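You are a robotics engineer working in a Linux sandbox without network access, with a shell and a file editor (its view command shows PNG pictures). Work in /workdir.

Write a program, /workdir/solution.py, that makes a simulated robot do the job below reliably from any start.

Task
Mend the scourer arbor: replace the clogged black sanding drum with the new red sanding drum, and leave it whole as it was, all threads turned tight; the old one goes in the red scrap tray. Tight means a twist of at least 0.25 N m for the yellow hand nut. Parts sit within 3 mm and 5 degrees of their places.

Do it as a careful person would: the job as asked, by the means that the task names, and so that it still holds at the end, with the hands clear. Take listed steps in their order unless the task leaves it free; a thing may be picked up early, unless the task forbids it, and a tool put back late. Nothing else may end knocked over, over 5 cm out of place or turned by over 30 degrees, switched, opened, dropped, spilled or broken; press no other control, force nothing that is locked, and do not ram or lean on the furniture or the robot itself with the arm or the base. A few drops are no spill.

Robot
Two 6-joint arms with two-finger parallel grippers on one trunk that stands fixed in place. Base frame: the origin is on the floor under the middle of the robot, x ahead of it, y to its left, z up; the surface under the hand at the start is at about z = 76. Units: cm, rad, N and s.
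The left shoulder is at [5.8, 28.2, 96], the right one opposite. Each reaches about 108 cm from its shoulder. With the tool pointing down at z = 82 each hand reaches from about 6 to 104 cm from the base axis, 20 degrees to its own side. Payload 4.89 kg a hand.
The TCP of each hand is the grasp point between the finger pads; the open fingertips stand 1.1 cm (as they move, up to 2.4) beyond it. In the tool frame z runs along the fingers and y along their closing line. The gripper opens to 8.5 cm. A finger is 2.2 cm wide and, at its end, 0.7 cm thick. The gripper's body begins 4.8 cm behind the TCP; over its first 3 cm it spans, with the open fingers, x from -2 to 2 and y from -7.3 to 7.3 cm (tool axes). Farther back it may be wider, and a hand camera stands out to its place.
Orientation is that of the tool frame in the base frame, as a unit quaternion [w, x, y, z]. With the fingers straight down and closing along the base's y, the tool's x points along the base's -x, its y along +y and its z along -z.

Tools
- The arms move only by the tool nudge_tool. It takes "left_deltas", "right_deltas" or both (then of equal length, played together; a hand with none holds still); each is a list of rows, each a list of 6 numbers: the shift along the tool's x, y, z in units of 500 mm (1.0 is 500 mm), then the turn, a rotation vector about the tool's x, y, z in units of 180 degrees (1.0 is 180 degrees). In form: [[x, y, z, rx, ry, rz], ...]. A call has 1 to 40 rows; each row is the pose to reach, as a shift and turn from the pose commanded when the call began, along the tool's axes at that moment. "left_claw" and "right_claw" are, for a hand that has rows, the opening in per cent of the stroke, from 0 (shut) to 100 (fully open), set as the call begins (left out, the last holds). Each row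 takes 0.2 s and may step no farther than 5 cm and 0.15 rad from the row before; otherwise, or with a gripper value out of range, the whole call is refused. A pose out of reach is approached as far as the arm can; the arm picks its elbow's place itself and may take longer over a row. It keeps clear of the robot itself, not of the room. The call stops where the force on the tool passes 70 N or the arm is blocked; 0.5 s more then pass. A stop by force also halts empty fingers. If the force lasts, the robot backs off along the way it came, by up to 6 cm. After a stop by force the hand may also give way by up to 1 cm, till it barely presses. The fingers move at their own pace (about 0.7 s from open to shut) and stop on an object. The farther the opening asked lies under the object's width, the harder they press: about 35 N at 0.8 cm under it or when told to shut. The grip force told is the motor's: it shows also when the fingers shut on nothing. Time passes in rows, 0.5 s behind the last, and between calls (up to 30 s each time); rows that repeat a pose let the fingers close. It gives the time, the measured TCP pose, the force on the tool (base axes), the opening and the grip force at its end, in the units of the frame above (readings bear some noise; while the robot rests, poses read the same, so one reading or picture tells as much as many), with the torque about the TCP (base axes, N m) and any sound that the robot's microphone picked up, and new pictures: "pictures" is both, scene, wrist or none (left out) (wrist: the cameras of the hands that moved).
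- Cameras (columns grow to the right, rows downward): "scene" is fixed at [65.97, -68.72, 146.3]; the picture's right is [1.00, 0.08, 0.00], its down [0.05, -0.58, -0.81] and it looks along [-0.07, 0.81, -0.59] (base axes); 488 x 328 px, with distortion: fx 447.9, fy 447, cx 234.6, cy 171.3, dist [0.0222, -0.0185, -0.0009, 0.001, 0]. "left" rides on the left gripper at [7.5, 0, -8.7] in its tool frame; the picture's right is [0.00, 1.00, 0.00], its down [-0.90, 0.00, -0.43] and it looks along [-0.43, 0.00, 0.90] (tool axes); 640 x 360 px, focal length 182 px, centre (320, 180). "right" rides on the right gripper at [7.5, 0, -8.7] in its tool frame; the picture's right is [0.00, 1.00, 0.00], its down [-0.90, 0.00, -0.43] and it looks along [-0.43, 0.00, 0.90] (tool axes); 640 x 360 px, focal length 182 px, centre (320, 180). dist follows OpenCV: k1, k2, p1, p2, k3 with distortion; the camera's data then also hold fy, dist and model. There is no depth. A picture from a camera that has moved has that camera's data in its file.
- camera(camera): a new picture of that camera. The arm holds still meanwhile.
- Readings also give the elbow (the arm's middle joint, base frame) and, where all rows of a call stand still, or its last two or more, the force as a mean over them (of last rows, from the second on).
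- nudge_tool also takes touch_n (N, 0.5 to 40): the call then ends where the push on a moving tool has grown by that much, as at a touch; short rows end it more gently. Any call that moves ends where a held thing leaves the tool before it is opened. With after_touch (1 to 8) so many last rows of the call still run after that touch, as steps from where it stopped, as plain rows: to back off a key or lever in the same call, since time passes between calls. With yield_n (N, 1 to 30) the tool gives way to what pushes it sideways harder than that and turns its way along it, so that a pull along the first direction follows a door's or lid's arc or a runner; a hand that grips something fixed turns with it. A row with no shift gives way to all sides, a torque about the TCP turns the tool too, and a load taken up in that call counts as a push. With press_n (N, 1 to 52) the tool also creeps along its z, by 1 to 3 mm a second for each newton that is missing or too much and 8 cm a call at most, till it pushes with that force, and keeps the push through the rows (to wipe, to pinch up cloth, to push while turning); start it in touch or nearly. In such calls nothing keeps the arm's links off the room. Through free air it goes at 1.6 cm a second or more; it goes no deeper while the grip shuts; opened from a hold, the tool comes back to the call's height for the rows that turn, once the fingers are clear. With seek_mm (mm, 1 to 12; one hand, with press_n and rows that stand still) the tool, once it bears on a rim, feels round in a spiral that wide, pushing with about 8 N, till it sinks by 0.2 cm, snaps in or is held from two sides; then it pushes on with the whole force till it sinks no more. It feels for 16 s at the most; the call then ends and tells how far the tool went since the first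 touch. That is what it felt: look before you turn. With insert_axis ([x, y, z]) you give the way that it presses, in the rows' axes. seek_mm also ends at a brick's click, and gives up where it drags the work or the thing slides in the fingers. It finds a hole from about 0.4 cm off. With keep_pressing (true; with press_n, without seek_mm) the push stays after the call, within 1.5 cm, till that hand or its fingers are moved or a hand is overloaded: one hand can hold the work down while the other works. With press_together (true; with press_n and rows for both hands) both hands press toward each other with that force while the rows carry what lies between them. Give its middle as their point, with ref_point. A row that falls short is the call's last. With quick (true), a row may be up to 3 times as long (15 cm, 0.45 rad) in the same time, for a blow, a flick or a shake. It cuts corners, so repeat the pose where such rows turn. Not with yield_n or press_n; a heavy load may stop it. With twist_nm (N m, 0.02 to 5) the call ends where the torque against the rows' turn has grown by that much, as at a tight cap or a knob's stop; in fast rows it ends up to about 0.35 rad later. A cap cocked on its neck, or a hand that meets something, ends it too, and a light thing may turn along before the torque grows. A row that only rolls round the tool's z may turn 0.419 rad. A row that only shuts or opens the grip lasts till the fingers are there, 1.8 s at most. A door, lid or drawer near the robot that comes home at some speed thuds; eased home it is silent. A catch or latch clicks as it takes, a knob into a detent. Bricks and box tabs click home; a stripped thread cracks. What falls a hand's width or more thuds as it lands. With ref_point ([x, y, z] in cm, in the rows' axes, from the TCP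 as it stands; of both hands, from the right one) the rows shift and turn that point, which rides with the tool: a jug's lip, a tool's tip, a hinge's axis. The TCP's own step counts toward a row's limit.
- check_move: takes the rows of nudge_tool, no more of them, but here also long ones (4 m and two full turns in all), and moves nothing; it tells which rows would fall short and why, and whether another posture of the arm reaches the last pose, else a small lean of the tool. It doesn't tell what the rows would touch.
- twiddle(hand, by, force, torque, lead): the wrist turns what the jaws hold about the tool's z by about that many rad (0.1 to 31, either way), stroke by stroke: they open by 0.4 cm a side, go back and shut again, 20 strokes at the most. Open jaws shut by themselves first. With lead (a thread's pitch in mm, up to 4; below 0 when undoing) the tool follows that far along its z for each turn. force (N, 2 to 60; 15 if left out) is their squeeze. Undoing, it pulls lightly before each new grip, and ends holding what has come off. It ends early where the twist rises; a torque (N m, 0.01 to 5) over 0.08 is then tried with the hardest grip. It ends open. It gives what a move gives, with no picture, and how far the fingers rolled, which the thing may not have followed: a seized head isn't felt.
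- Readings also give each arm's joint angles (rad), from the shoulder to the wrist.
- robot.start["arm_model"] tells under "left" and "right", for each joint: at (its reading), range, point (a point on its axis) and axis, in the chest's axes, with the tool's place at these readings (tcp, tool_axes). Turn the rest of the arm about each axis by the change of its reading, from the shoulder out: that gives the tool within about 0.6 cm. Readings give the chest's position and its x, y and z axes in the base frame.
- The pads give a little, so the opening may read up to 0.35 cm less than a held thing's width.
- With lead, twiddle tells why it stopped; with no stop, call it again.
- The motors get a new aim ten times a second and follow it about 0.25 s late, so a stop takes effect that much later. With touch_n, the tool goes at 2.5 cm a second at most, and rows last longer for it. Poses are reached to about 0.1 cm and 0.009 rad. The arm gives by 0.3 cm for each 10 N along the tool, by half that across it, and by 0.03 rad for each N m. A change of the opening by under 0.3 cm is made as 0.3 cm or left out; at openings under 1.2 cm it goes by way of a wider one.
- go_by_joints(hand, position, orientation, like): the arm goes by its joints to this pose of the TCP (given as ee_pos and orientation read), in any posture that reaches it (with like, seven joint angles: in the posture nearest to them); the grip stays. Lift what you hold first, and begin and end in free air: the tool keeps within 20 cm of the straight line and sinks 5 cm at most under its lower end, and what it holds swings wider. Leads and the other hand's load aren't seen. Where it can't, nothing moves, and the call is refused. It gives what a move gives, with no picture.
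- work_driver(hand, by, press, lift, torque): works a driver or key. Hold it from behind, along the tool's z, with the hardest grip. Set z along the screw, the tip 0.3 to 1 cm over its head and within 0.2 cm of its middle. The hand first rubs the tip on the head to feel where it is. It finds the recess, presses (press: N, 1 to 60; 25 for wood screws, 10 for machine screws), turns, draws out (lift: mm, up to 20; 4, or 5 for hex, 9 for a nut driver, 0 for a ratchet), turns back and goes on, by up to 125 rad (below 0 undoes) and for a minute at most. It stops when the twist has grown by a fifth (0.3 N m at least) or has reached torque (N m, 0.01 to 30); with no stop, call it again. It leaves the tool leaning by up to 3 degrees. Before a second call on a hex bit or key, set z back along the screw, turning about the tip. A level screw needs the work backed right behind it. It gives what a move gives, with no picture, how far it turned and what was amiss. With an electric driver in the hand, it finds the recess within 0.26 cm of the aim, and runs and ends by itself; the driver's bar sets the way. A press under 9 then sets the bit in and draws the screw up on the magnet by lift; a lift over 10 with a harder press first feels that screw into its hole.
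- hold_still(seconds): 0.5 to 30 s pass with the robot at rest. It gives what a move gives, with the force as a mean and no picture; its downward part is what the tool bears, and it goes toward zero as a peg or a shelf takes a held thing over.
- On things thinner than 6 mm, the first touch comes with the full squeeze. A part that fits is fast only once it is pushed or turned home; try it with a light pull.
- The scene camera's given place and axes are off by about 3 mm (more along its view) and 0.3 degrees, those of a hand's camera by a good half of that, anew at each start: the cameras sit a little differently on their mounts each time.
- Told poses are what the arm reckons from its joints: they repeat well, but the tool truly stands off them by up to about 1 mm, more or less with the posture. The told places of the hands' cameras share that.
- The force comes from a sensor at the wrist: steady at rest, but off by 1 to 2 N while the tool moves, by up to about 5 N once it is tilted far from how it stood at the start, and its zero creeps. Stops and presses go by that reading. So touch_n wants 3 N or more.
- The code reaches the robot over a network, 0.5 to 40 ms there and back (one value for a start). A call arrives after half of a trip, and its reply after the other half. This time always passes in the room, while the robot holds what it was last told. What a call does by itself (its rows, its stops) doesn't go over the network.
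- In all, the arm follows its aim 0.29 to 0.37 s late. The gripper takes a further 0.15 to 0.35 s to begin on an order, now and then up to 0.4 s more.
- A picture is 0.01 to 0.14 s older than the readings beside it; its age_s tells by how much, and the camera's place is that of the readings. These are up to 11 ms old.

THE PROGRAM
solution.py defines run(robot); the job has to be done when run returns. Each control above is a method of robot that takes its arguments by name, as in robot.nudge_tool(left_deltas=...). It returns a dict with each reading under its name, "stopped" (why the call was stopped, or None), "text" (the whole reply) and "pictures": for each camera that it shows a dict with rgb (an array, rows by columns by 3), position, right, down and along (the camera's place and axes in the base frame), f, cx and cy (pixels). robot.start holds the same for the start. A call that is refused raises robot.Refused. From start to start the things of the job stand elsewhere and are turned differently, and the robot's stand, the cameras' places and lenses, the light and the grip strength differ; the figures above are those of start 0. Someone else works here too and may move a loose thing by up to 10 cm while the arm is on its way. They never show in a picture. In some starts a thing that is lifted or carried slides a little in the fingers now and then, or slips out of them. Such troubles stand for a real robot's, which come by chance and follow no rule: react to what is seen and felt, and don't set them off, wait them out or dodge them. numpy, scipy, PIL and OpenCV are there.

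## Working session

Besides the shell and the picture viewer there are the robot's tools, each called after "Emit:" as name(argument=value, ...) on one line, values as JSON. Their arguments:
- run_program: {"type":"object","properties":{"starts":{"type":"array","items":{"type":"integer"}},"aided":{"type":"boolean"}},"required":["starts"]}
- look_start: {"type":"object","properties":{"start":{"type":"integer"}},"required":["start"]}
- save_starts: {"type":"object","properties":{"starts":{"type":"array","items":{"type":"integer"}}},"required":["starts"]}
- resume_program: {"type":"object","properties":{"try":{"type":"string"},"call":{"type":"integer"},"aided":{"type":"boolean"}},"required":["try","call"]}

Start 0 reads:
t: 0.0
left_ee_pos: [48.51, 28.03, 112.34]
left_orientation: [-0.001, 0.0, 1.0, 0.0]
left_ft_force: [-0.2, -0.1, -0.3]
left_wrist_torque: [0.01, -0.04, 0.0]
left_gripper_width: 8.52
left_grip_force: 0.1
left_joint angles: [0.012, -0.152, 0.0, 1.759, 1.607, 1.571, 0.012]
left_elbow: [-0.41, 41.4, 137.99]
right_ee_pos: [52.2, -20.37, 111.33]
right_orientation: [0.001, 0.0, 1.0, 0.001]
right_ft_force: [-0.1, 0.1, 0.0]
right_wrist_torque: [-0.01, -0.02, 0.0]
right_gripper_width: 8.52
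right_grip_force: 0.0
right_joint angles: [0.171, 0.002, 0.0, 1.644, 1.648, 1.569, 0.171]
right_elbow: [6.0, -41.31, 138.49]
chest position: [-0.03, 0.0, 96.0]
chest axes: [[1.0, -0.0002, 0.0], [0.0002, 1.0, 0.0], [0.0, 0.0, 1.0]]
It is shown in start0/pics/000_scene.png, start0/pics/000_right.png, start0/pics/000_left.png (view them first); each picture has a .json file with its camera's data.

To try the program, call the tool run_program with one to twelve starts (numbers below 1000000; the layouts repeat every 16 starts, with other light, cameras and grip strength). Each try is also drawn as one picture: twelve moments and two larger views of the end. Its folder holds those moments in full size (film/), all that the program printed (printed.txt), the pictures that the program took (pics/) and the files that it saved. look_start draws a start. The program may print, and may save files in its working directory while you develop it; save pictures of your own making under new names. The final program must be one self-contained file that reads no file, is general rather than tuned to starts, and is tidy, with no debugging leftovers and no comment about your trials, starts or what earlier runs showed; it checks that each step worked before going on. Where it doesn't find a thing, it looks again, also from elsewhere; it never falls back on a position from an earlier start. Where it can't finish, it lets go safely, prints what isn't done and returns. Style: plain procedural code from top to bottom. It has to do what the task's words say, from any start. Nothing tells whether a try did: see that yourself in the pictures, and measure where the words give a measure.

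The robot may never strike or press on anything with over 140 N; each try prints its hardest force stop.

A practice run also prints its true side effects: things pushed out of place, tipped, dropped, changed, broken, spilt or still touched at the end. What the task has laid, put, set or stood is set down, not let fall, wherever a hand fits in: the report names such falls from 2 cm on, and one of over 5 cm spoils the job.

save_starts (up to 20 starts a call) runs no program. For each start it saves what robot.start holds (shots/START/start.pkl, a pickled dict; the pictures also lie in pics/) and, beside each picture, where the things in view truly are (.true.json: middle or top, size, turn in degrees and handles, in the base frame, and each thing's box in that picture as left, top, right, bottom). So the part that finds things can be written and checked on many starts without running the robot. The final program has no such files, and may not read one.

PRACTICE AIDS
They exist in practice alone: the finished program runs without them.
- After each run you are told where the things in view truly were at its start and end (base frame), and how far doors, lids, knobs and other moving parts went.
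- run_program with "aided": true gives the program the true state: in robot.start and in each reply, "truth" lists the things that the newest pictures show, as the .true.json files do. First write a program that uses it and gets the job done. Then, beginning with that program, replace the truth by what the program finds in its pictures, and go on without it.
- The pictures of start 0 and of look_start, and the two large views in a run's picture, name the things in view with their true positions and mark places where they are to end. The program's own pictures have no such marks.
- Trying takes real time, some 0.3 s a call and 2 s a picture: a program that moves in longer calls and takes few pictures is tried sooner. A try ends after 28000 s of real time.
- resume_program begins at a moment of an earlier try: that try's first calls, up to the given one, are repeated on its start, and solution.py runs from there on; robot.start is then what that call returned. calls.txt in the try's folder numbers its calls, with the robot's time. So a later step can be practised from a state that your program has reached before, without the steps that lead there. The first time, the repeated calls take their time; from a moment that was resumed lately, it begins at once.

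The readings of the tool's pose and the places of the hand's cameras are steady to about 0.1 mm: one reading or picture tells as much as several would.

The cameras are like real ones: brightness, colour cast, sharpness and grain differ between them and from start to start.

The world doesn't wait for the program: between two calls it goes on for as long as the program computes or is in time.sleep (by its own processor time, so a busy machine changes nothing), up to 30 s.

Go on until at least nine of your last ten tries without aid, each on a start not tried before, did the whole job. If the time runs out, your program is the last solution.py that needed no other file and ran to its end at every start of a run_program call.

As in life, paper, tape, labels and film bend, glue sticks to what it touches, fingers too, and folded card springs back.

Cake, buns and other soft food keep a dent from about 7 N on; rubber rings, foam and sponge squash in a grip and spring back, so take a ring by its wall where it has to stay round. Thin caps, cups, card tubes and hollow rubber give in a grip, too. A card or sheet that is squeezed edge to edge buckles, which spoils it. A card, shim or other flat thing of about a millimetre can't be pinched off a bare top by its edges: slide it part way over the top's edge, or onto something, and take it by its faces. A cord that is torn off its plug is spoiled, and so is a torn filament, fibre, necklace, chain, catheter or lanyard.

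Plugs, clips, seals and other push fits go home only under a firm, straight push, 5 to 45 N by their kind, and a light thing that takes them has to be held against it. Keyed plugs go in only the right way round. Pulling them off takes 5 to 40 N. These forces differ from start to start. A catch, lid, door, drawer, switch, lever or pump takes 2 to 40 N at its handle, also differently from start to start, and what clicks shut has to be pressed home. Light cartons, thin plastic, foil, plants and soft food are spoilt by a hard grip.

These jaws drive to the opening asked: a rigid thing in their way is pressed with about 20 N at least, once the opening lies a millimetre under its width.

```bash
cd /workdir; ls -laR . | head -60; cat start0/pics/*.json; python3 -V; nproc; free -g
```

```text
.:
total 16
drwxr-xr-x  4 agent agent 4096 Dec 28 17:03 .
drwxr-xr-x 22 root  root  4096 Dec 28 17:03 ..
drwxr-xr-x  2 agent agent 4096 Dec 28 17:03 pics
drwxr-xr-x  3 agent agent 4096 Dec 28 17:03 start0

./pics:
total 8
drwxr-xr-x 2 agent agent 4096 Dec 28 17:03 .
drwxr-xr-x 4 agent agent 4096 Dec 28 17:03 ..

./start0:
total 12
drwxr-xr-x 3 agent agent 4096 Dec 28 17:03 .
drwxr-xr-x 4 agent agent 4096 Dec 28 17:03 ..
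drwxr-xr-x 2 agent agent 4096 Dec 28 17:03 pics

./start0/pics:
total 868
drwxr-xr-x 2 agent agent   4096 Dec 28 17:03 .
drwxr-xr-x 3 agent agent   4096 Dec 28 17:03 ..
-rw-r--r-- 1 agent agent    195 Jan  1  1970 000_left.json
-rw-r--r-- 1 agent agent 284451 Jan  1  1970 000_left.png
-rw-r--r-- 1 agent agent    192 Jan  1  1970 000_right.json
-rw-r--r-- 1 agent agent 336975 Jan  1  1970 000_right.png
-rw-r--r-- 1 agent agent    273 Jan  1  1970 000_scene.json
-rw-r--r-- 1 agent agent 239430 Jan  1  1970 000_scene.png
{"position": [41.13, 28.01, 121.03], "right": [-0.0013, 1.0, -0.0014], "down": [0.9031, 0.0017, 0.4294], "along": [0.4294, -0.0007, -0.9031], "f": 181.5, "cx": 320.0, "cy": 180.0, "age_s": 0.036}{"position": [44.66, -20.5, 119.95], "right": [-0.0015, 1.0, 0.0003], "down": [0.9025, 0.0012, 0.4308], "along": [0.4308, 0.001, -0.9025], "f": 181.5, "cx": 320.0, "cy": 180.0, "age_s": 0.037}{"position": [65.97, -68.72, 146.3], "right": [0.9967, 0.0807, 0.0], "down": [0.0473, -0.5846, -0.8099], "along": [-0.0653, 0.8073, -0.5865], "f": 447.9, "cx": 234.6, "cy": 171.3, "fy": 447.0, "dist": [0.0222, -0.0185, -0.0009, 0.001, 0], "model": "radial", "age_s": 0.094}Python 3.13.15
2
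               total        used        free      shared  buff/cache   available
Mem:               3           0           3           0           0           3
Swap:              0           0           0
```

View /workdir/start0/pics/000_scene.png

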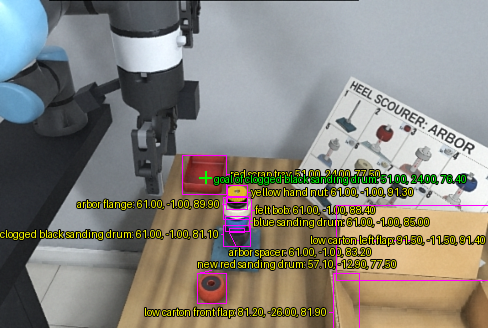

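View /workdir/start0/pics/000_right.png

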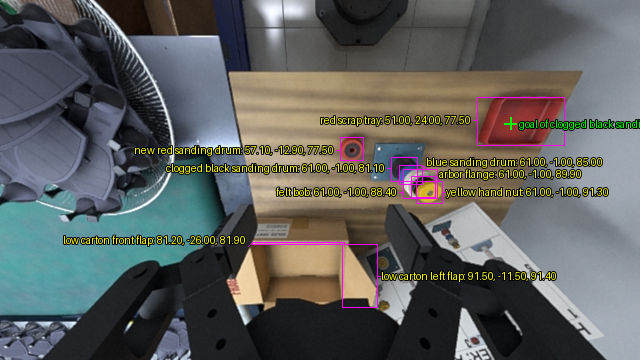

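View /workdir/start0/pics/000_left.png

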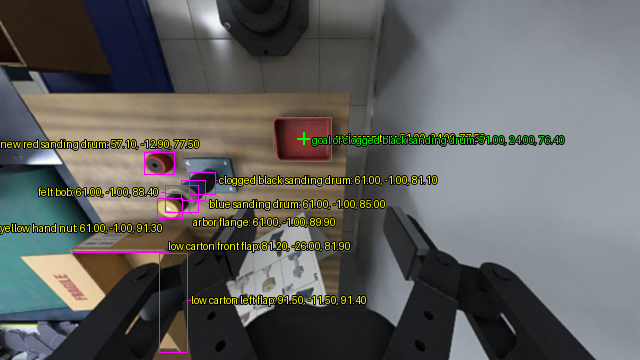

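Emit:
save_starts(starts=[0,1,2,3,4,5,6,7,8,9,10,11,12,13,14,15])

```text
shots/0: start.pkl, pics/000_scene.true.json, pics/000_right.true.json, pics/000_left.true.json
shots/1: start.pkl, pics/000_scene.true.json, pics/000_right.true.json, pics/000_left.true.json
shots/2: start.pkl, pics/000_scene.true.json, pics/000_right.true.json, pics/000_left.true.json
shots/3: start.pkl, pics/000_scene.true.json, pics/000_right.true.json, pics/000_left.true.json
shots/4: start.pkl, pics/000_scene.true.json, pics/000_right.true.json, pics/000_left.true.json
shots/5: start.pkl, pics/000_scene.true.json, pics/000_right.true.json, pics/000_left.true.json
shots/6: start.pkl, pics/000_scene.true.json, pics/000_right.true.json, pics/000_left.true.json
shots/7: start.pkl, pics/000_scene.true.json, pics/000_right.true.json, pics/000_left.true.json
shots/8: start.pkl, pics/000_scene.true.json, pics/000_right.true.json, pics/000_left.true.json
shots/9: start.pkl, pics/000_scene.true.json, pics/000_right.true.json, pics/000_left.true.json
shots/10: start.pkl, pics/000_scene.true.json, pics/000_right.true.json, pics/000_left.true.json
shots/11: start.pkl, pics/000_scene.true.json, pics/000_right.true.json, pics/000_left.true.json
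shots/12: start.pkl, pics/000_scene.true.json, pics/000_right.true.json, pics/000_left.true.json
shots/13: start.pkl, pics/000_scene.true.json, pics/000_right.true.json, pics/000_left.true.json
shots/14: start.pkl, pics/000_scene.true.json, pics/000_right.true.json, pics/000_left.true.json
shots/15: start.pkl, pics/000_scene.true.json, pics/000_right.true.json, pics/000_left.true.json
```

```bash
cd /workdir; ls -R shots/0; cat shots/0/pics/000_scene.true.json; echo; cat shots/0/pics/000_right.true.json; echo; python3 -c "
import pickle
d=pickle.load(open('shots/0/start.pkl','rb'))
for k,v in d.items():
    if k=='pictures':
        for c,p in v.items(): print(c,{a:(b if a!='rgb' else b.shape) for a,b in p.items()})
    else: print(k,v)
"; pip list 2>/dev/null
```

```text
shots/0:
pics
start.pkl

shots/0/pics:
000_left.json
000_left.png
000_left.true.json
000_right.json
000_right.png
000_right.true.json
000_scene.json
000_scene.png
000_scene.true.json
{"time_s": 0.0, "things": [{"name": "new red sanding drum", "centre": [57.1, -12.9, 77.5], "size": [5.6, 5.6, 3.0], "yaw": 39.0, "tilt": 0, "foot_top_z": [76.0, 79.0], "box": [197, 273, 226, 303]}, {"name": "arbor spacer", "centre": [61.0, -1.0, 83.2], "size": [3.2, 3.2, 1.2], "yaw": -90.0, "tilt": 0, "foot_top_z": [82.6, 83.8], "box": [229, 228, 244, 232]}, {"name": "blue sanding drum", "centre": [61.0, -1.0, 85.0], "size": [5.0, 5.0, 2.4], "yaw": -90.0, "tilt": 0, "foot_top_z": [83.8, 86.2], "box": [225, 216, 249, 231]}, {"name": "felt bob", "centre": [61.0, -1.0, 88.4], "size": [5.6, 5.6, 2.0], "yaw": -90.0, "tilt": 0, "foot_top_z": [87.4, 89.4], "box": [223, 197, 251, 219]}, {"name": "arbor flange", "centre": [61.0, -1.0, 89.9], "size": [4.2, 4.2, 1.0], "yaw": -90.0, "tilt": 0, "foot_top_z": [89.4, 90.4], "box": [226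, 196, 247, 209]}, {"name": "yellow hand nut", "centre": [61.0, -1.0, 91.3], "size": [3.8, 3.8, 1.9], "yaw": -90.0, "tilt": 0, "foot_top_z": [90.4, 92.3], "box": [227, 185, 247, 202]}, {"name": "clogged black sanding drum", "centre": [61.0, -1.0, 81.1], "size": [5.6, 5.6, 3.0], "yaw": -90.0, "tilt": 0, "foot_top_z": [79.6, 82.6], "box": [223, 225, 250, 246]}, {"name": "red scrap tray", "top": [51.0, 24.0, 76.4], "size": [11.6, 8.6], "yaw": -90.0}, {"name": "red scrap tray", "centre": [51.0, 24.0, 77.5], "size": [13.0, 10.0, 3.0], "yaw": -90.0, "tilt": 0, "foot_top_z": [76.0, 79.0], "box": [182, 155, 226, 194]}, {"name": "low carton front flap", "centre": [81.2, -26.0, 81.9], "handles": [[82.7, -26.0, 79.3]], "moves": "turns", "axis": [0.0, -1.0, 0.0], "pivot": [78.9, -26.0, 85.5], "now": -60.0, "shut_open": [0.0, 150.0], "box": [333, 273, 359, 342]}, {"name": "low carton left flap", "centre": [91.5, -11.5, 91.4], "handles": [[91.5, -9.8, 96.0]], "moves": "turns", "axis": [-1.0, 0.0, 0.0], "pivot": [91.5, -13.7, 85.9], "now": 110.0, "shut_open": [0.0, 150.0], "box": [336, 205, 490, 280]}]}
{"time_s": 0.0, "things": [{"name": "new red sanding drum", "centre": [57.1, -12.9, 77.5], "size": [5.6, 5.6, 3.0], "yaw": 39.0, "tilt": 0, "foot_top_z": [76.0, 79.0], "box": [340, 137, 363, 160]}, {"name": "arbor spacer", "centre": [61.0, -1.0, 83.2], "size": [3.2, 3.2, 1.2], "yaw": -90.0, "tilt": 0, "foot_top_z": [82.6, 83.8]}, {"name": "blue sanding drum", "centre": [61.0, -1.0, 85.0], "size": [5.0, 5.0, 2.4], "yaw": -90.0, "tilt": 0, "foot_top_z": [83.8, 86.2], "box": [399, 165, 422, 184]}, {"name": "felt bob", "centre": [61.0, -1.0, 88.4], "size": [5.6, 5.6, 2.0], "yaw": -90.0, "tilt": 0, "foot_top_z": [87.4, 89.4], "box": [403, 169, 437, 198]}, {"name": "arbor flange", "centre": [61.0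, -1.0, 89.9], "size": [4.2, 4.2, 1.0], "yaw": -90.0, "tilt": 0, "foot_top_z": [89.4, 90.4], "box": [411, 176, 435, 197]}, {"name": "yellow hand nut", "centre": [61.0, -1.0, 91.3], "size": [3.8, 3.8, 1.9], "yaw": -90.0, "tilt": 0, "foot_top_z": [90.4, 92.3], "box": [416, 181, 442, 203]}, {"name": "clogged black sanding drum", "centre": [61.0, -1.0, 81.1], "size": [5.6, 5.6, 3.0], "yaw": -90.0, "tilt": 0, "foot_top_z": [79.6, 82.6], "box": [391, 157, 417, 181]}, {"name": "red scrap tray", "top": [51.0, 24.0, 76.4], "size": [11.6, 8.6], "yaw": -90.0}, {"name": "red scrap tray", "centre": [51.0, 24.0, 77.5], "size": [13.0, 10.0, 3.0], "yaw": -90.0, "tilt": 0, "foot_top_z": [76.0, 79.0], "box": [477, 97, 564, 145]}, {"name": "low carton front flap", "centre": [81.2, -26.0, 81.9], "handles": [[82.7, -26.0, 79.3]], "moves": "turns", "axis": [0.0, -1.0, 0.0], "pivot": [78.9, -26.0, 85.5], "now": -60.0, "shut_open": [0.0, 150.0], "box": [252, 242, 344, 244]}, {"name": "low carton left flap", "centre": [91.5, -11.5, 91.4], "handles": [[91.5, -9.8, 96.0]], "moves": "turns", "axis": [-1.0, 0.0, 0.0], "pivot": [91.5, -13.7, 85.9], "now": 110.0, "shut_open": [0.0, 150.0], "box": [342, 244, 377, 307]}]}
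stopped None
text t: 0.0
left_ee_pos: [48.51, 28.03, 112.34]
left_orientation: [-0.001, 0.0, 1.0, 0.0]
left_ft_force: [-0.2, -0.1, -0.3]
left_wrist_torque: [0.01, -0.04, 0.0]
left_gripper_width: 8.52
left_grip_force: 0.1
left_joint angles: [0.012, -0.152, 0.0, 1.759, 1.607, 1.571, 0.012]
left_elbow: [-0.41, 41.4, 137.99]
right_ee_pos: [52.2, -20.37, 111.33]
right_orientation: [0.001, 0.0, 1.0, 0.001]
right_ft_force: [-0.1, 0.1, 0.0]
right_wrist_torque: [-0.01, -0.02, 0.0]
right_gripper_width: 8.52
right_grip_force: 0.0
right_joint angles: [0.171, 0.002, 0.0, 1.644, 1.648, 1.569, 0.171]
right_elbow: [6.0, -41.31, 138.49]
chest position: [-0.03, 0.0, 96.0]
chest axes: [[1.0, -0.0002, 0.0], [0.0002, 1.0, 0.0], [0.0, 0.0, 1.0]]
t 0.0
left_ee_pos [48.51, 28.03, 112.34]
left_orientation [-0.001, 0.0, 1.0, 0.0]
left_ft_force [-0.2, -0.1, -0.3]
left_wrist_torque [0.01, -0.04, 0.0]
left_gripper_width 8.52
left_grip_force 0.1
left_joint angles [0.012, -0.152, 0.0, 1.759, 1.607, 1.571, 0.012]
left_elbow [-0.41, 41.4, 137.99]
right_ee_pos [52.2, -20.37, 111.33]
right_orientation [0.001, 0.0, 1.0, 0.001]
right_ft_force [-0.1, 0.1, 0.0]
right_wrist_torque [-0.01, -0.02, 0.0]
right_gripper_width 8.52
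right_grip_force 0.0
right_joint angles [0.171, 0.002, 0.0, 1.644, 1.648, 1.569, 0.171]
right_elbow [6.0, -41.31, 138.49]
chest position [-0.03, 0.0, 96.0]
chest axes [[1.0, -0.0002, 0.0], [0.0002, 1.0, 0.0], [0.0, 0.0, 1.0]]
scene {'position': array([ 65.97, -68.72, 146.3 ]), 'right': array([0.9967, 0.0807, 0.    ]), 'down': array([ 0.0473, -0.5846, -0.8099]), 'along': array([-0.0653,  0.8073, -0.5865]), 'f': 447.9, 'cx': 234.6, 'cy': 171.3, 'fy': 447.0, 'dist': array([ 0.0222, -0.0185, -0.0009,  0.001 ,  0.    ]), 'model': 'radial', 'age_s': 0.094, 'rgb': (328, 488, 3)}
right {'position': array([ 44.66, -20.5 , 119.95]), 'right': array([-1.5e-03,  1.0e+00,  3.0e-04]), 'down': array([0.9025, 0.0012, 0.4308]), 'along': array([ 0.4308,  0.001 , -0.9025]), 'f': 181.5, 'cx': 320.0, 'cy': 180.0, 'age_s': 0.037, 'rgb': (360, 640, 3)}
left {'position': array([ 41.13,  28.01, 121.03]), 'right': array([-0.0013,  1.    , -0.0014]), 'down': array([0.9031, 0.0017, 0.4294]), 'along': array([ 4.294e-01, -7.000e-04, -9.031e-01]), 'f': 181.5, 'cx': 320.0, 'cy': 180.0, 'age_s': 0.036, 'rgb': (360, 640, 3)}
arm_model {'left': {'at': [0.01309, -0.15202, 0.00017, 1.75999, 1.60692, 1.57027, 0.01292], 'range': [[-2.96706, 2.96706], [-1.65806, 1.95477], [0.0, 0.0], [0.03491, 2.86234], [-1.15192, 4.76475], [-2.96706, 2.96706], [-3.05433, 3.05433]], 'point': [[6.0, 42.0, 0.0], [5.82, 28.2, 0.0], [5.82, 28.2, 0.0], [-0.44, 41.38, 42.01], [38.73, 40.87, 40.55], [38.56, 28.17, 40.55], [48.55, 28.04, 30.54]], 'axis': [[0.0, 0.0, -1.0], [0.0131, 0.9999, 0.0], [0.0, 0.0, 0.0], [0.0131, 0.9999, 0.0], [-0.0131, -0.9999, 0.0], [0.9999, -0.0131, -0.0011], [0.0011, 0.0005, 1.0]], 'slides': [False, False, False, False, False, False, False], 'tcp': [48.53, 28.03, 16.34], 'tool_axes': [[-1.0, 0.0002, 0.0011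], [0.0002, 1.0, -0.0005], [-0.0011, -0.0005, -1.0]]}, 'right': {'at': [0.17157, 0.00262, 0.0, 1.64462, 1.64829, 1.56975, 0.17174], 'range': [[-2.96706, 2.96706], [-1.65806, 1.95477], [0.0, 0.0], [0.03491, 2.86234], [-1.15192, 4.76475], [-2.96706, 2.96706], [-3.05433, 3.05433]], 'point': [[6.0, -42.0, 0.0], [3.64, -28.4, 0.0], [3.64, -28.4, 0.0], [5.99, -41.29, 42.5], [44.5, -34.62, 39.51], [42.33, -22.1, 39.51], [52.19, -20.38, 29.52]], 'axis': [[0.0, 0.0, 1.0], [-0.1708, 0.9853, 0.0], [0.0, 0.0, 0.0], [-0.1708, 0.9853, 0.0], [0.1708, -0.9853, 0.0], [-0.9853, -0.1708, -0.0012], [0.001, 0.0012, -1.0]], 'slides': [False, False, False, False, False, False, False], 'tcp': [52.21, -20.37, 15.32], 'tool_axes': [[-1.0, 0.0001, -0.001], [0.0001, 1.0, 0.0012], [0.001, 0.0012, -1.0]]}}
```

```bash
cd /workdir; cat > show_truth.py <<'E'
import json,pickle,sys
for s in map(int,sys.argv[1:]):
    d=pickle.load(open(f'shots/{s}/start.pkl','rb'))
    print('==',s,d['left_ee_pos'],d['right_ee_pos'],d['chest position'],d['pictures']['scene']['position'],d['pictures']['scene']['rgb'].shape,d['pictures']['scene']['f'],d['pictures']['right']['f'])
    seen={}
    for c in ('scene','right','left'):
        for t in json.load(open(f'shots/{s}/pics/000_{c}.true.json'))['things']:
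            if 'centre' in t and 'size' in t: seen[t['name']]=t
            elif 'centre' in t: seen[t['name']]=t
    for n,t in sorted(seen.items(),key=lambda kv:kv[1]['centre'][2]): print('   ',n,t['centre'],t.get('size'),t.get('yaw'),t.get('foot_top_z'))
E
python3 show_truth.py $(seq 0 15)
python3 -c "
from PIL import Image
for c in ('scene','right','left'):
    ims=[Image.open(f'shots/{s}/pics/000_{c}.png') for s in range(16)]
    w,h=max(i.size[0] for i in ims),max(i.size[1] for i in ims)
    M=Image.new('RGB',(w*4,h*4))
    for i,im in enumerate(ims): M.paste(im,((i%4)*w,(i//4)*h))
    M.save(f'pics/all_{c}.png')
"
```

```text
== 0 [48.51, 28.03, 112.34] [52.2, -20.37, 111.33] [-0.03, 0.0, 96.0] [ 65.97 -68.72 146.3 ] (328, 488, 3) 447.9 181.5
    new red sanding drum [57.1, -12.9, 77.5] [5.6, 5.6, 3.0] 39.0 [76.0, 79.0]
    red scrap tray [51.0, 24.0, 77.5] [13.0, 10.0, 3.0] -90.0 [76.0, 79.0]
    clogged black sanding drum [61.0, -1.0, 81.1] [5.6, 5.6, 3.0] -90.0 [79.6, 82.6]
    low carton front flap [81.2, -26.0, 81.9] None None None
    arbor spacer [61.0, -1.0, 83.2] [3.2, 3.2, 1.2] -90.0 [82.6, 83.8]
    blue sanding drum [61.0, -1.0, 85.0] [5.0, 5.0, 2.4] -90.0 [83.8, 86.2]
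    felt bob [61.0, -1.0, 88.4] [5.6, 5.6, 2.0] -90.0 [87.4, 89.4]
    arbor flange [61.0, -1.0, 89.9] [4.2, 4.2, 1.0] -90.0 [89.4, 90.4]
    yellow hand nut [61.0, -1.0, 91.3] [3.8, 3.8, 1.9] -90.0 [90.4, 92.3]
    low carton left flap [91.5, -11.5, 91.4] None None None
== 1 [61.75, 37.64, 111.85] [52.35, -20.03, 116.02] [-0.01, -0.01, 96.0] [119.14 -97.1  161.49] (328, 488, 3) 450.8 181.5
    new red sanding drum [64.6, -15.4, 77.5] [5.6, 5.6, 3.0] 142.0 [76.0, 79.0]
    red scrap tray [66.0, 29.0, 77.5] [13.0, 10.0, 3.0] -90.0 [76.0, 79.0]
    clogged black sanding drum [76.0, 4.0, 81.1] [5.6, 5.6, 3.0] -90.0 [79.6, 82.6]
    arbor spacer [76.0, 4.0, 83.2] [3.2, 3.2, 1.2] -90.0 [82.6, 83.8]
    blue sanding drum [76.0, 4.0, 85.0] [5.0, 5.0, 2.4] -90.0 [83.8, 86.2]
    felt bob [76.0, 4.0, 88.4] [5.6, 5.6, 2.0] -90.0 [87.4, 89.4]
    arbor flange [76.0, 4.0, 89.9] [4.2, 4.2, 1.0] -90.0 [89.4, 90.4]
    yellow hand nut [76.0, 4.0, 91.3] [3.8, 3.8, 1.9] -90.0 [90.4, 92.3]
== 2 [53.1, 17.99, 113.38] [50.27, -24.76, 113.82] [-0.0, 0.0, 96.02] [ 72.54 -68.96 149.  ] (328, 488, 3) 443.2 181.5
    new red sanding drum [72.1, -14.5, 77.5] [5.6, 5.6, 3.0] -123.0 [76.0, 79.0]
    red scrap tray [56.0, 24.0, 77.5] [13.0, 10.0, 3.0] -90.0 [76.0, 79.0]
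    clogged black sanding drum [66.0, -1.0, 81.1] [5.6, 5.6, 3.0] -90.0 [79.6, 82.6]
    arbor spacer [66.0, -1.0, 83.2] [3.2, 3.2, 1.2] -90.0 [82.6, 83.8]
    blue sanding drum [66.0, -1.0, 85.0] [5.0, 5.0, 2.4] -90.0 [83.8, 86.2]
    felt bob [66.0, -1.0, 88.4] [5.6, 5.6, 2.0] -90.0 [87.4, 89.4]
    arbor flange [66.0, -1.0, 89.9] [4.2, 4.2, 1.0] -90.0 [89.4, 90.4]
    yellow hand nut [66.0, -1.0, 91.3] [3.8, 3.8, 1.9] -90.0 [90.4, 92.3]
== 3 [57.5, 20.84, 112.17] [56.68, -26.4, 113.29] [-0.0, 0.0, 95.99] [ 73.04 -78.55 145.81] (328, 488, 3) 412.8 181.5
    new red sanding drum [61.6, -23.6, 77.5] [5.6, 5.6, 3.0] -95.0 [76.0, 79.0]
    red scrap tray [46.0, 24.0, 77.5] [13.0, 10.0, 3.0] -90.0 [76.0, 79.0]
    clogged black sanding drum [56.0, -1.0, 81.1] [5.6, 5.6, 3.0] -90.0 [79.6, 82.6]
    low carton front flap [76.2, -26.0, 81.9] None None None
    arbor spacer [56.0, -1.0, 83.2] [3.2, 3.2, 1.2] -90.0 [82.6, 83.8]
    blue sanding drum [56.0, -1.0, 85.0] [5.0, 5.0, 2.4] -90.0 [83.8, 86.2]
    low carton right flap [86.5, -44.5, 86.2] None None None
    felt bob [56.0, -1.0, 88.4] [5.6, 5.6, 2.0] -90.0 [87.4, 89.4]
    arbor leaflet [84.4, 12.7, 89.3] [42.0, 19.3, 26.5] -51.0 [76.0, 102.5]
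    arbor flange [56.0, -1.0, 89.9] [4.2, 4.2, 1.0] -90.0 [89.4, 90.4]
    yellow hand nut [56.0, -1.0, 91.3] [3.8, 3.8, 1.9] -90.0 [90.4, 92.3]
    low carton left flap [86.5, -11.5, 91.4] None None None
== 4 [52.62, 30.81, 118.35] [51.72, -21.76, 113.84] [0.0, 0.01, 96.0] [ 89.07 -86.29 189.64] (328, 488, 3) 450.8 181.5
    new red sanding drum [71.3, -18.3, 77.5] [5.6, 5.6, 3.0] -179.0 [76.0, 79.0]
    red scrap tray [61.0, 29.0, 77.5] [13.0, 10.0, 3.0] -90.0 [76.0, 79.0]
    clogged black sanding drum [71.0, 4.0, 81.1] [5.6, 5.6, 3.0] -90.0 [79.6, 82.6]
    blue sanding drum [71.0, 4.0, 85.0] [5.0, 5.0, 2.4] -90.0 [83.8, 86.2]
    felt bob [71.0, 4.0, 88.4] [5.6, 5.6, 2.0] -90.0 [87.4, 89.4]
    arbor flange [71.0, 4.0, 89.9] [4.2, 4.2, 1.0] -90.0 [89.4, 90.4]
    yellow hand nut [71.0, 4.0, 91.3] [3.8, 3.8, 1.9] -90.0 [90.4, 92.3]
== 5 [56.96, 28.46, 112.75] [53.22, -17.63, 112.74] [-0.02, -0.01, 95.99] [ 66.2  -65.95 149.3 ] (328, 488, 3) 431.1 181.5
    new red sanding drum [80.0, -17.2, 77.5] [5.6, 5.6, 3.0] -88.0 [76.0, 79.0]
    red scrap tray [66.0, 24.0, 77.5] [13.0, 10.0, 3.0] -90.0 [76.0, 79.0]
    clogged black sanding drum [76.0, -1.0, 81.1] [5.6, 5.6, 3.0] -90.0 [79.6, 82.6]
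    arbor spacer [76.0, -1.0, 83.2] [3.2, 3.2, 1.2] -90.0 [82.6, 83.8]
    blue sanding drum [76.0, -1.0, 85.0] [5.0, 5.0, 2.4] -90.0 [83.8, 86.2]
    felt bob [76.0, -1.0, 88.4] [5.6, 5.6, 2.0] -90.0 [87.4, 89.4]
    arbor flange [76.0, -1.0, 89.9] [4.2, 4.2, 1.0] -90.0 [89.4, 90.4]
    yellow hand nut [76.0, -1.0, 91.3] [3.8, 3.8, 1.9] -90.0 [90.4, 92.3]
== 6 [49.5, 26.29, 118.14] [54.79, -24.58, 119.57] [0.0, 0.02, 96.02] [ 90.26 -65.12 156.51] (328, 488, 3) 439.7 181.5
    new red sanding drum [49.1, -15.0, 77.5] [5.6, 5.6, 3.0] -171.0 [76.0, 79.0]
    red scrap tray [51.0, 24.0, 77.5] [13.0, 10.0, 3.0] -90.0 [76.0, 79.0]
    clogged black sanding drum [61.0, -1.0, 81.1] [5.6, 5.6, 3.0] -90.0 [79.6, 82.6]
    blue sanding drum [61.0, -1.0, 85.0] [5.0, 5.0, 2.4] -90.0 [83.8, 86.2]
    felt bob [61.0, -1.0, 88.4] [5.6, 5.6, 2.0] -90.0 [87.4, 89.4]
    arbor flange [61.0, -1.0, 89.9] [4.2, 4.2, 1.0] -90.0 [89.4, 90.4]
    yellow hand nut [61.0, -1.0, 91.3] [3.8, 3.8, 1.9] -90.0 [90.4, 92.3]
== 7 [51.06, 23.14, 118.15] [53.9, -15.44, 112.02] [-0.01, -0.0, 95.99] [ 77.6  -67.88 145.6 ] (328, 488, 3) 423.8 181.5
    new red sanding drum [47.8, -12.1, 77.5] [5.6, 5.6, 3.0] -144.0 [76.0, 79.0]
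    red scrap tray [51.0, 29.0, 77.5] [13.0, 10.0, 3.0] -90.0 [76.0, 79.0]
    clogged black sanding drum [61.0, 4.0, 81.1] [5.6, 5.6, 3.0] -90.0 [79.6, 82.6]
    low carton front flap [81.2, -21.0, 81.9] None None None
    arbor spacer [61.0, 4.0, 83.2] [3.2, 3.2, 1.2] -90.0 [82.6, 83.8]
    blue sanding drum [61.0, 4.0, 85.0] [5.0, 5.0, 2.4] -90.0 [83.8, 86.2]
    felt bob [61.0, 4.0, 88.4] [5.6, 5.6, 2.0] -90.0 [87.4, 89.4]
    arbor flange [61.0, 4.0, 89.9] [4.2, 4.2, 1.0] -90.0 [89.4, 90.4]
    yellow hand nut [61.0, 4.0, 91.3] [3.8, 3.8, 1.9] -90.0 [90.4, 92.3]
    low carton left flap [91.5, -6.5, 91.4] None None None
== 8 [51.24, 22.67, 116.11] [60.5, -24.0, 111.89] [-0.02, 0.01, 96.01] [  2.06  16.01 153.57] (328, 488, 3) 417.8 181.5
    new red sanding drum [60.2, -5.8, 77.5] [5.6, 5.6, 3.0] -180.0 [76.0, 79.0]
    red scrap tray [56.0, 29.0, 77.5] [13.0, 10.0, 3.0] -90.0 [76.0, 79.0]
    clogged black sanding drum [66.0, 4.0, 81.1] [5.6, 5.6, 3.0] -90.0 [79.6, 82.6]
    low carton front flap [86.2, -21.0, 81.9] None None None
    blue sanding drum [66.0, 4.0, 85.0] [5.0, 5.0, 2.4] -90.0 [83.8, 86.2]
    tipped sole [59.7, -59.2, 86.7] [25.8, 8.5, 5.1] -34.0 [83.0, 90.3]
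    felt bob [66.0, 4.0, 88.4] [5.6, 5.6, 2.0] -90.0 [87.4, 89.4]
    arbor flange [66.0, 4.0, 89.9] [4.2, 4.2, 1.0] -90.0 [89.4, 90.4]
    yellow hand nut [66.0, 4.0, 91.3] [3.8, 3.8, 1.9] -90.0 [90.4, 92.3]
    low carton left flap [96.5, -6.5, 91.4] None None None
== 9 [58.27, 30.03, 114.96] [49.56, -26.19, 118.84] [0.0, -0.01, 95.99] [ 36.75 -68.07 140.68] (328, 488, 3) 450.8 181.5
    new red sanding drum [66.0, -17.2, 77.5] [5.6, 5.6, 3.0] 111.0 [76.0, 79.0]
    red scrap tray [51.0, 24.0, 77.5] [13.0, 10.0, 3.0] -90.0 [76.0, 79.0]
    clogged black sanding drum [61.0, -1.0, 81.1] [5.6, 5.6, 3.0] -90.0 [79.6, 82.6]
    arbor spacer [61.0, -1.0, 83.2] [3.2, 3.2, 1.2] -90.0 [82.6, 83.8]
    blue sanding drum [61.0, -1.0, 85.0] [5.0, 5.0, 2.4] -90.0 [83.8, 86.2]
    felt bob [61.0, -1.0, 88.4] [5.6, 5.6, 2.0] -90.0 [87.4, 89.4]
    arbor flange [61.0, -1.0, 89.9] [4.2, 4.2, 1.0] -90.0 [89.4, 90.4]
    yellow hand nut [61.0, -1.0, 91.3] [3.8, 3.8, 1.9] -90.0 [90.4, 92.3]
== 10 [52.33, 20.21, 112.6] [50.62, -24.09, 117.25] [0.01, -0.01, 96.0] [ 78.94 -68.44 162.37] (328, 488, 3) 426.8 181.5
    new red sanding drum [60.8, -23.7, 77.5] [5.6, 5.6, 3.0] -155.0 [76.0, 79.0]
    red scrap tray [56.0, 24.0, 77.5] [13.0, 10.0, 3.0] -90.0 [76.0, 79.0]
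    clogged black sanding drum [66.0, -1.0, 81.1] [5.6, 5.6, 3.0] -90.0 [79.6, 82.6]
    blue sanding drum [66.0, -1.0, 85.0] [5.0, 5.0, 2.4] -90.0 [83.8, 86.2]
    felt bob [66.0, -1.0, 88.4] [5.6, 5.6, 2.0] -90.0 [87.4, 89.4]
    arbor flange [66.0, -1.0, 89.9] [4.2, 4.2, 1.0] -90.0 [89.4, 90.4]
    yellow hand nut [66.0, -1.0, 91.3] [3.8, 3.8, 1.9] -90.0 [90.4, 92.3]
== 11 [51.31, 22.6, 115.56] [50.41, -24.55, 117.4] [0.01, 0.0, 96.0] [  56.38 -116.98  159.44] (328, 488, 3) 450.8 181.5
    new red sanding drum [46.0, -23.6, 77.5] [5.6, 5.6, 3.0] 18.0 [76.0, 79.0]
    red scrap tray [46.0, 24.0, 77.5] [13.0, 10.0, 3.0] -90.0 [76.0, 79.0]
    clogged black sanding drum [56.0, -1.0, 81.1] [5.6, 5.6, 3.0] -90.0 [79.6, 82.6]
    low carton front flap [76.2, -26.0, 81.9] None None None
    blue sanding drum [56.0, -1.0, 85.0] [5.0, 5.0, 2.4] -90.0 [83.8, 86.2]
    felt bob [56.0, -1.0, 88.4] [5.6, 5.6, 2.0] -90.0 [87.4, 89.4]
    arbor flange [56.0, -1.0, 89.9] [4.2, 4.2, 1.0] -90.0 [89.4, 90.4]
    yellow hand nut [56.0, -1.0, 91.3] [3.8, 3.8, 1.9] -90.0 [90.4, 92.3]
== 12 [51.22, 22.88, 115.8] [56.81, -17.65, 111.5] [-0.01, 0.02, 96.0] [104.67 -63.32 165.92] (328, 488, 3) 424.7 181.5
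    new red sanding drum [65.8, -25.3, 77.5] [5.6, 5.6, 3.0] 100.0 [76.0, 79.0]
    red scrap tray [61.0, 29.0, 77.5] [13.0, 10.0, 3.0] -90.0 [76.0, 79.0]
    clogged black sanding drum [71.0, 4.0, 81.1] [5.6, 5.6, 3.0] -90.0 [79.6, 82.6]
    blue sanding drum [71.0, 4.0, 85.0] [5.0, 5.0, 2.4] -90.0 [83.8, 86.2]
    felt bob [71.0, 4.0, 88.4] [5.6, 5.6, 2.0] -90.0 [87.4, 89.4]
    arbor flange [71.0, 4.0, 89.9] [4.2, 4.2, 1.0] -90.0 [89.4, 90.4]
    yellow hand nut [71.0, 4.0, 91.3] [3.8, 3.8, 1.9] -90.0 [90.4, 92.3]
== 13 [57.07, 29.05, 111.5] [53.09, -17.98, 119.5] [0.0, 0.01, 96.0] [  42.13 -100.05  173.81] (328, 488, 3) 450.8 181.5
    new red sanding drum [62.7, -26.1, 77.5] [5.6, 5.6, 3.0] -79.0 [76.0, 79.0]
    red scrap tray [46.0, 24.0, 77.5] [13.0, 10.0, 3.0] -90.0 [76.0, 79.0]
    clogged black sanding drum [56.0, -1.0, 81.1] [5.6, 5.6, 3.0] -90.0 [79.6, 82.6]
    low carton front flap [76.2, -26.0, 81.9] None None None
    blue sanding drum [56.0, -1.0, 85.0] [5.0, 5.0, 2.4] -90.0 [83.8, 86.2]
    felt bob [56.0, -1.0, 88.4] [5.6, 5.6, 2.0] -90.0 [87.4, 89.4]
    arbor leaflet [85.9, 12.3, 89.3] [42.0, 19.3, 26.5] -63.0 [76.0, 102.5]
    arbor flange [56.0, -1.0, 89.9] [4.2, 4.2, 1.0] -90.0 [89.4, 90.4]
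    yellow hand nut [56.0, -1.0, 91.3] [3.8, 3.8, 1.9] -90.0 [90.4, 92.3]
    low carton left flap [86.5, -11.5, 91.4] None None None
== 14 [56.75, 19.25, 115.32] [61.37, -26.17, 112.87] [0.0, -0.01, 96.01] [  38.3  -102.82  163.04] (328, 488, 3) 450.8 181.5
    new red sanding drum [44.3, -17.0, 77.5] [5.6, 5.6, 3.0] 145.0 [76.0, 79.0]
    red scrap tray [36.0, 24.0, 77.5] [13.0, 10.0, 3.0] -90.0 [76.0, 79.0]
    low carton [76.5, -26.0, 80.7] [25.5, 26.0, 9.5] -90.0 [76.0, 85.5]
    clogged black sanding drum [46.0, -1.0, 81.1] [5.6, 5.6, 3.0] -90.0 [79.6, 82.6]
    low carton front flap [66.2, -26.0, 81.9] None None None
    blue sanding drum [46.0, -1.0, 85.0] [5.0, 5.0, 2.4] -90.0 [83.8, 86.2]
    low carton right flap [76.5, -44.5, 86.2] None None None
    felt bob [46.0, -1.0, 88.4] [5.6, 5.6, 2.0] -90.0 [87.4, 89.4]
    arbor leaflet [74.7, 11.2, 89.3] [42.0, 19.3, 26.5] -55.0 [76.0, 102.5]
    low carton back flap [92.0, -26.0, 89.4] None None None
    arbor flange [46.0, -1.0, 89.9] [4.2, 4.2, 1.0] -90.0 [89.4, 90.4]
    yellow hand nut [46.0, -1.0, 91.3] [3.8, 3.8, 1.9] -90.0 [90.4, 92.3]
    low carton left flap [76.5, -11.5, 91.4] None None None
== 15 [54.82, 29.37, 110.75] [51.39, -22.35, 111.13] [-0.02, -0.02, 96.0] [ 74.23 -96.54 170.17] (328, 488, 3) 450.8 181.5
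    new red sanding drum [50.0, -13.5, 77.5] [5.6, 5.6, 3.0] 140.0 [76.0, 79.0]
    red scrap tray [51.0, 24.0, 77.5] [13.0, 10.0, 3.0] -90.0 [76.0, 79.0]
    clogged black sanding drum [61.0, -1.0, 81.1] [5.6, 5.6, 3.0] -90.0 [79.6, 82.6]
    low carton front flap [81.2, -26.0, 81.9] None None None
    blue sanding drum [61.0, -1.0, 85.0] [5.0, 5.0, 2.4] -90.0 [83.8, 86.2]
    felt bob [61.0, -1.0, 88.4] [5.6, 5.6, 2.0] -90.0 [87.4, 89.4]
    arbor flange [61.0, -1.0, 89.9] [4.2, 4.2, 1.0] -90.0 [89.4, 90.4]
    yellow hand nut [61.0, -1.0, 91.3] [3.8, 3.8, 1.9] -90.0 [90.4, 92.3]
```

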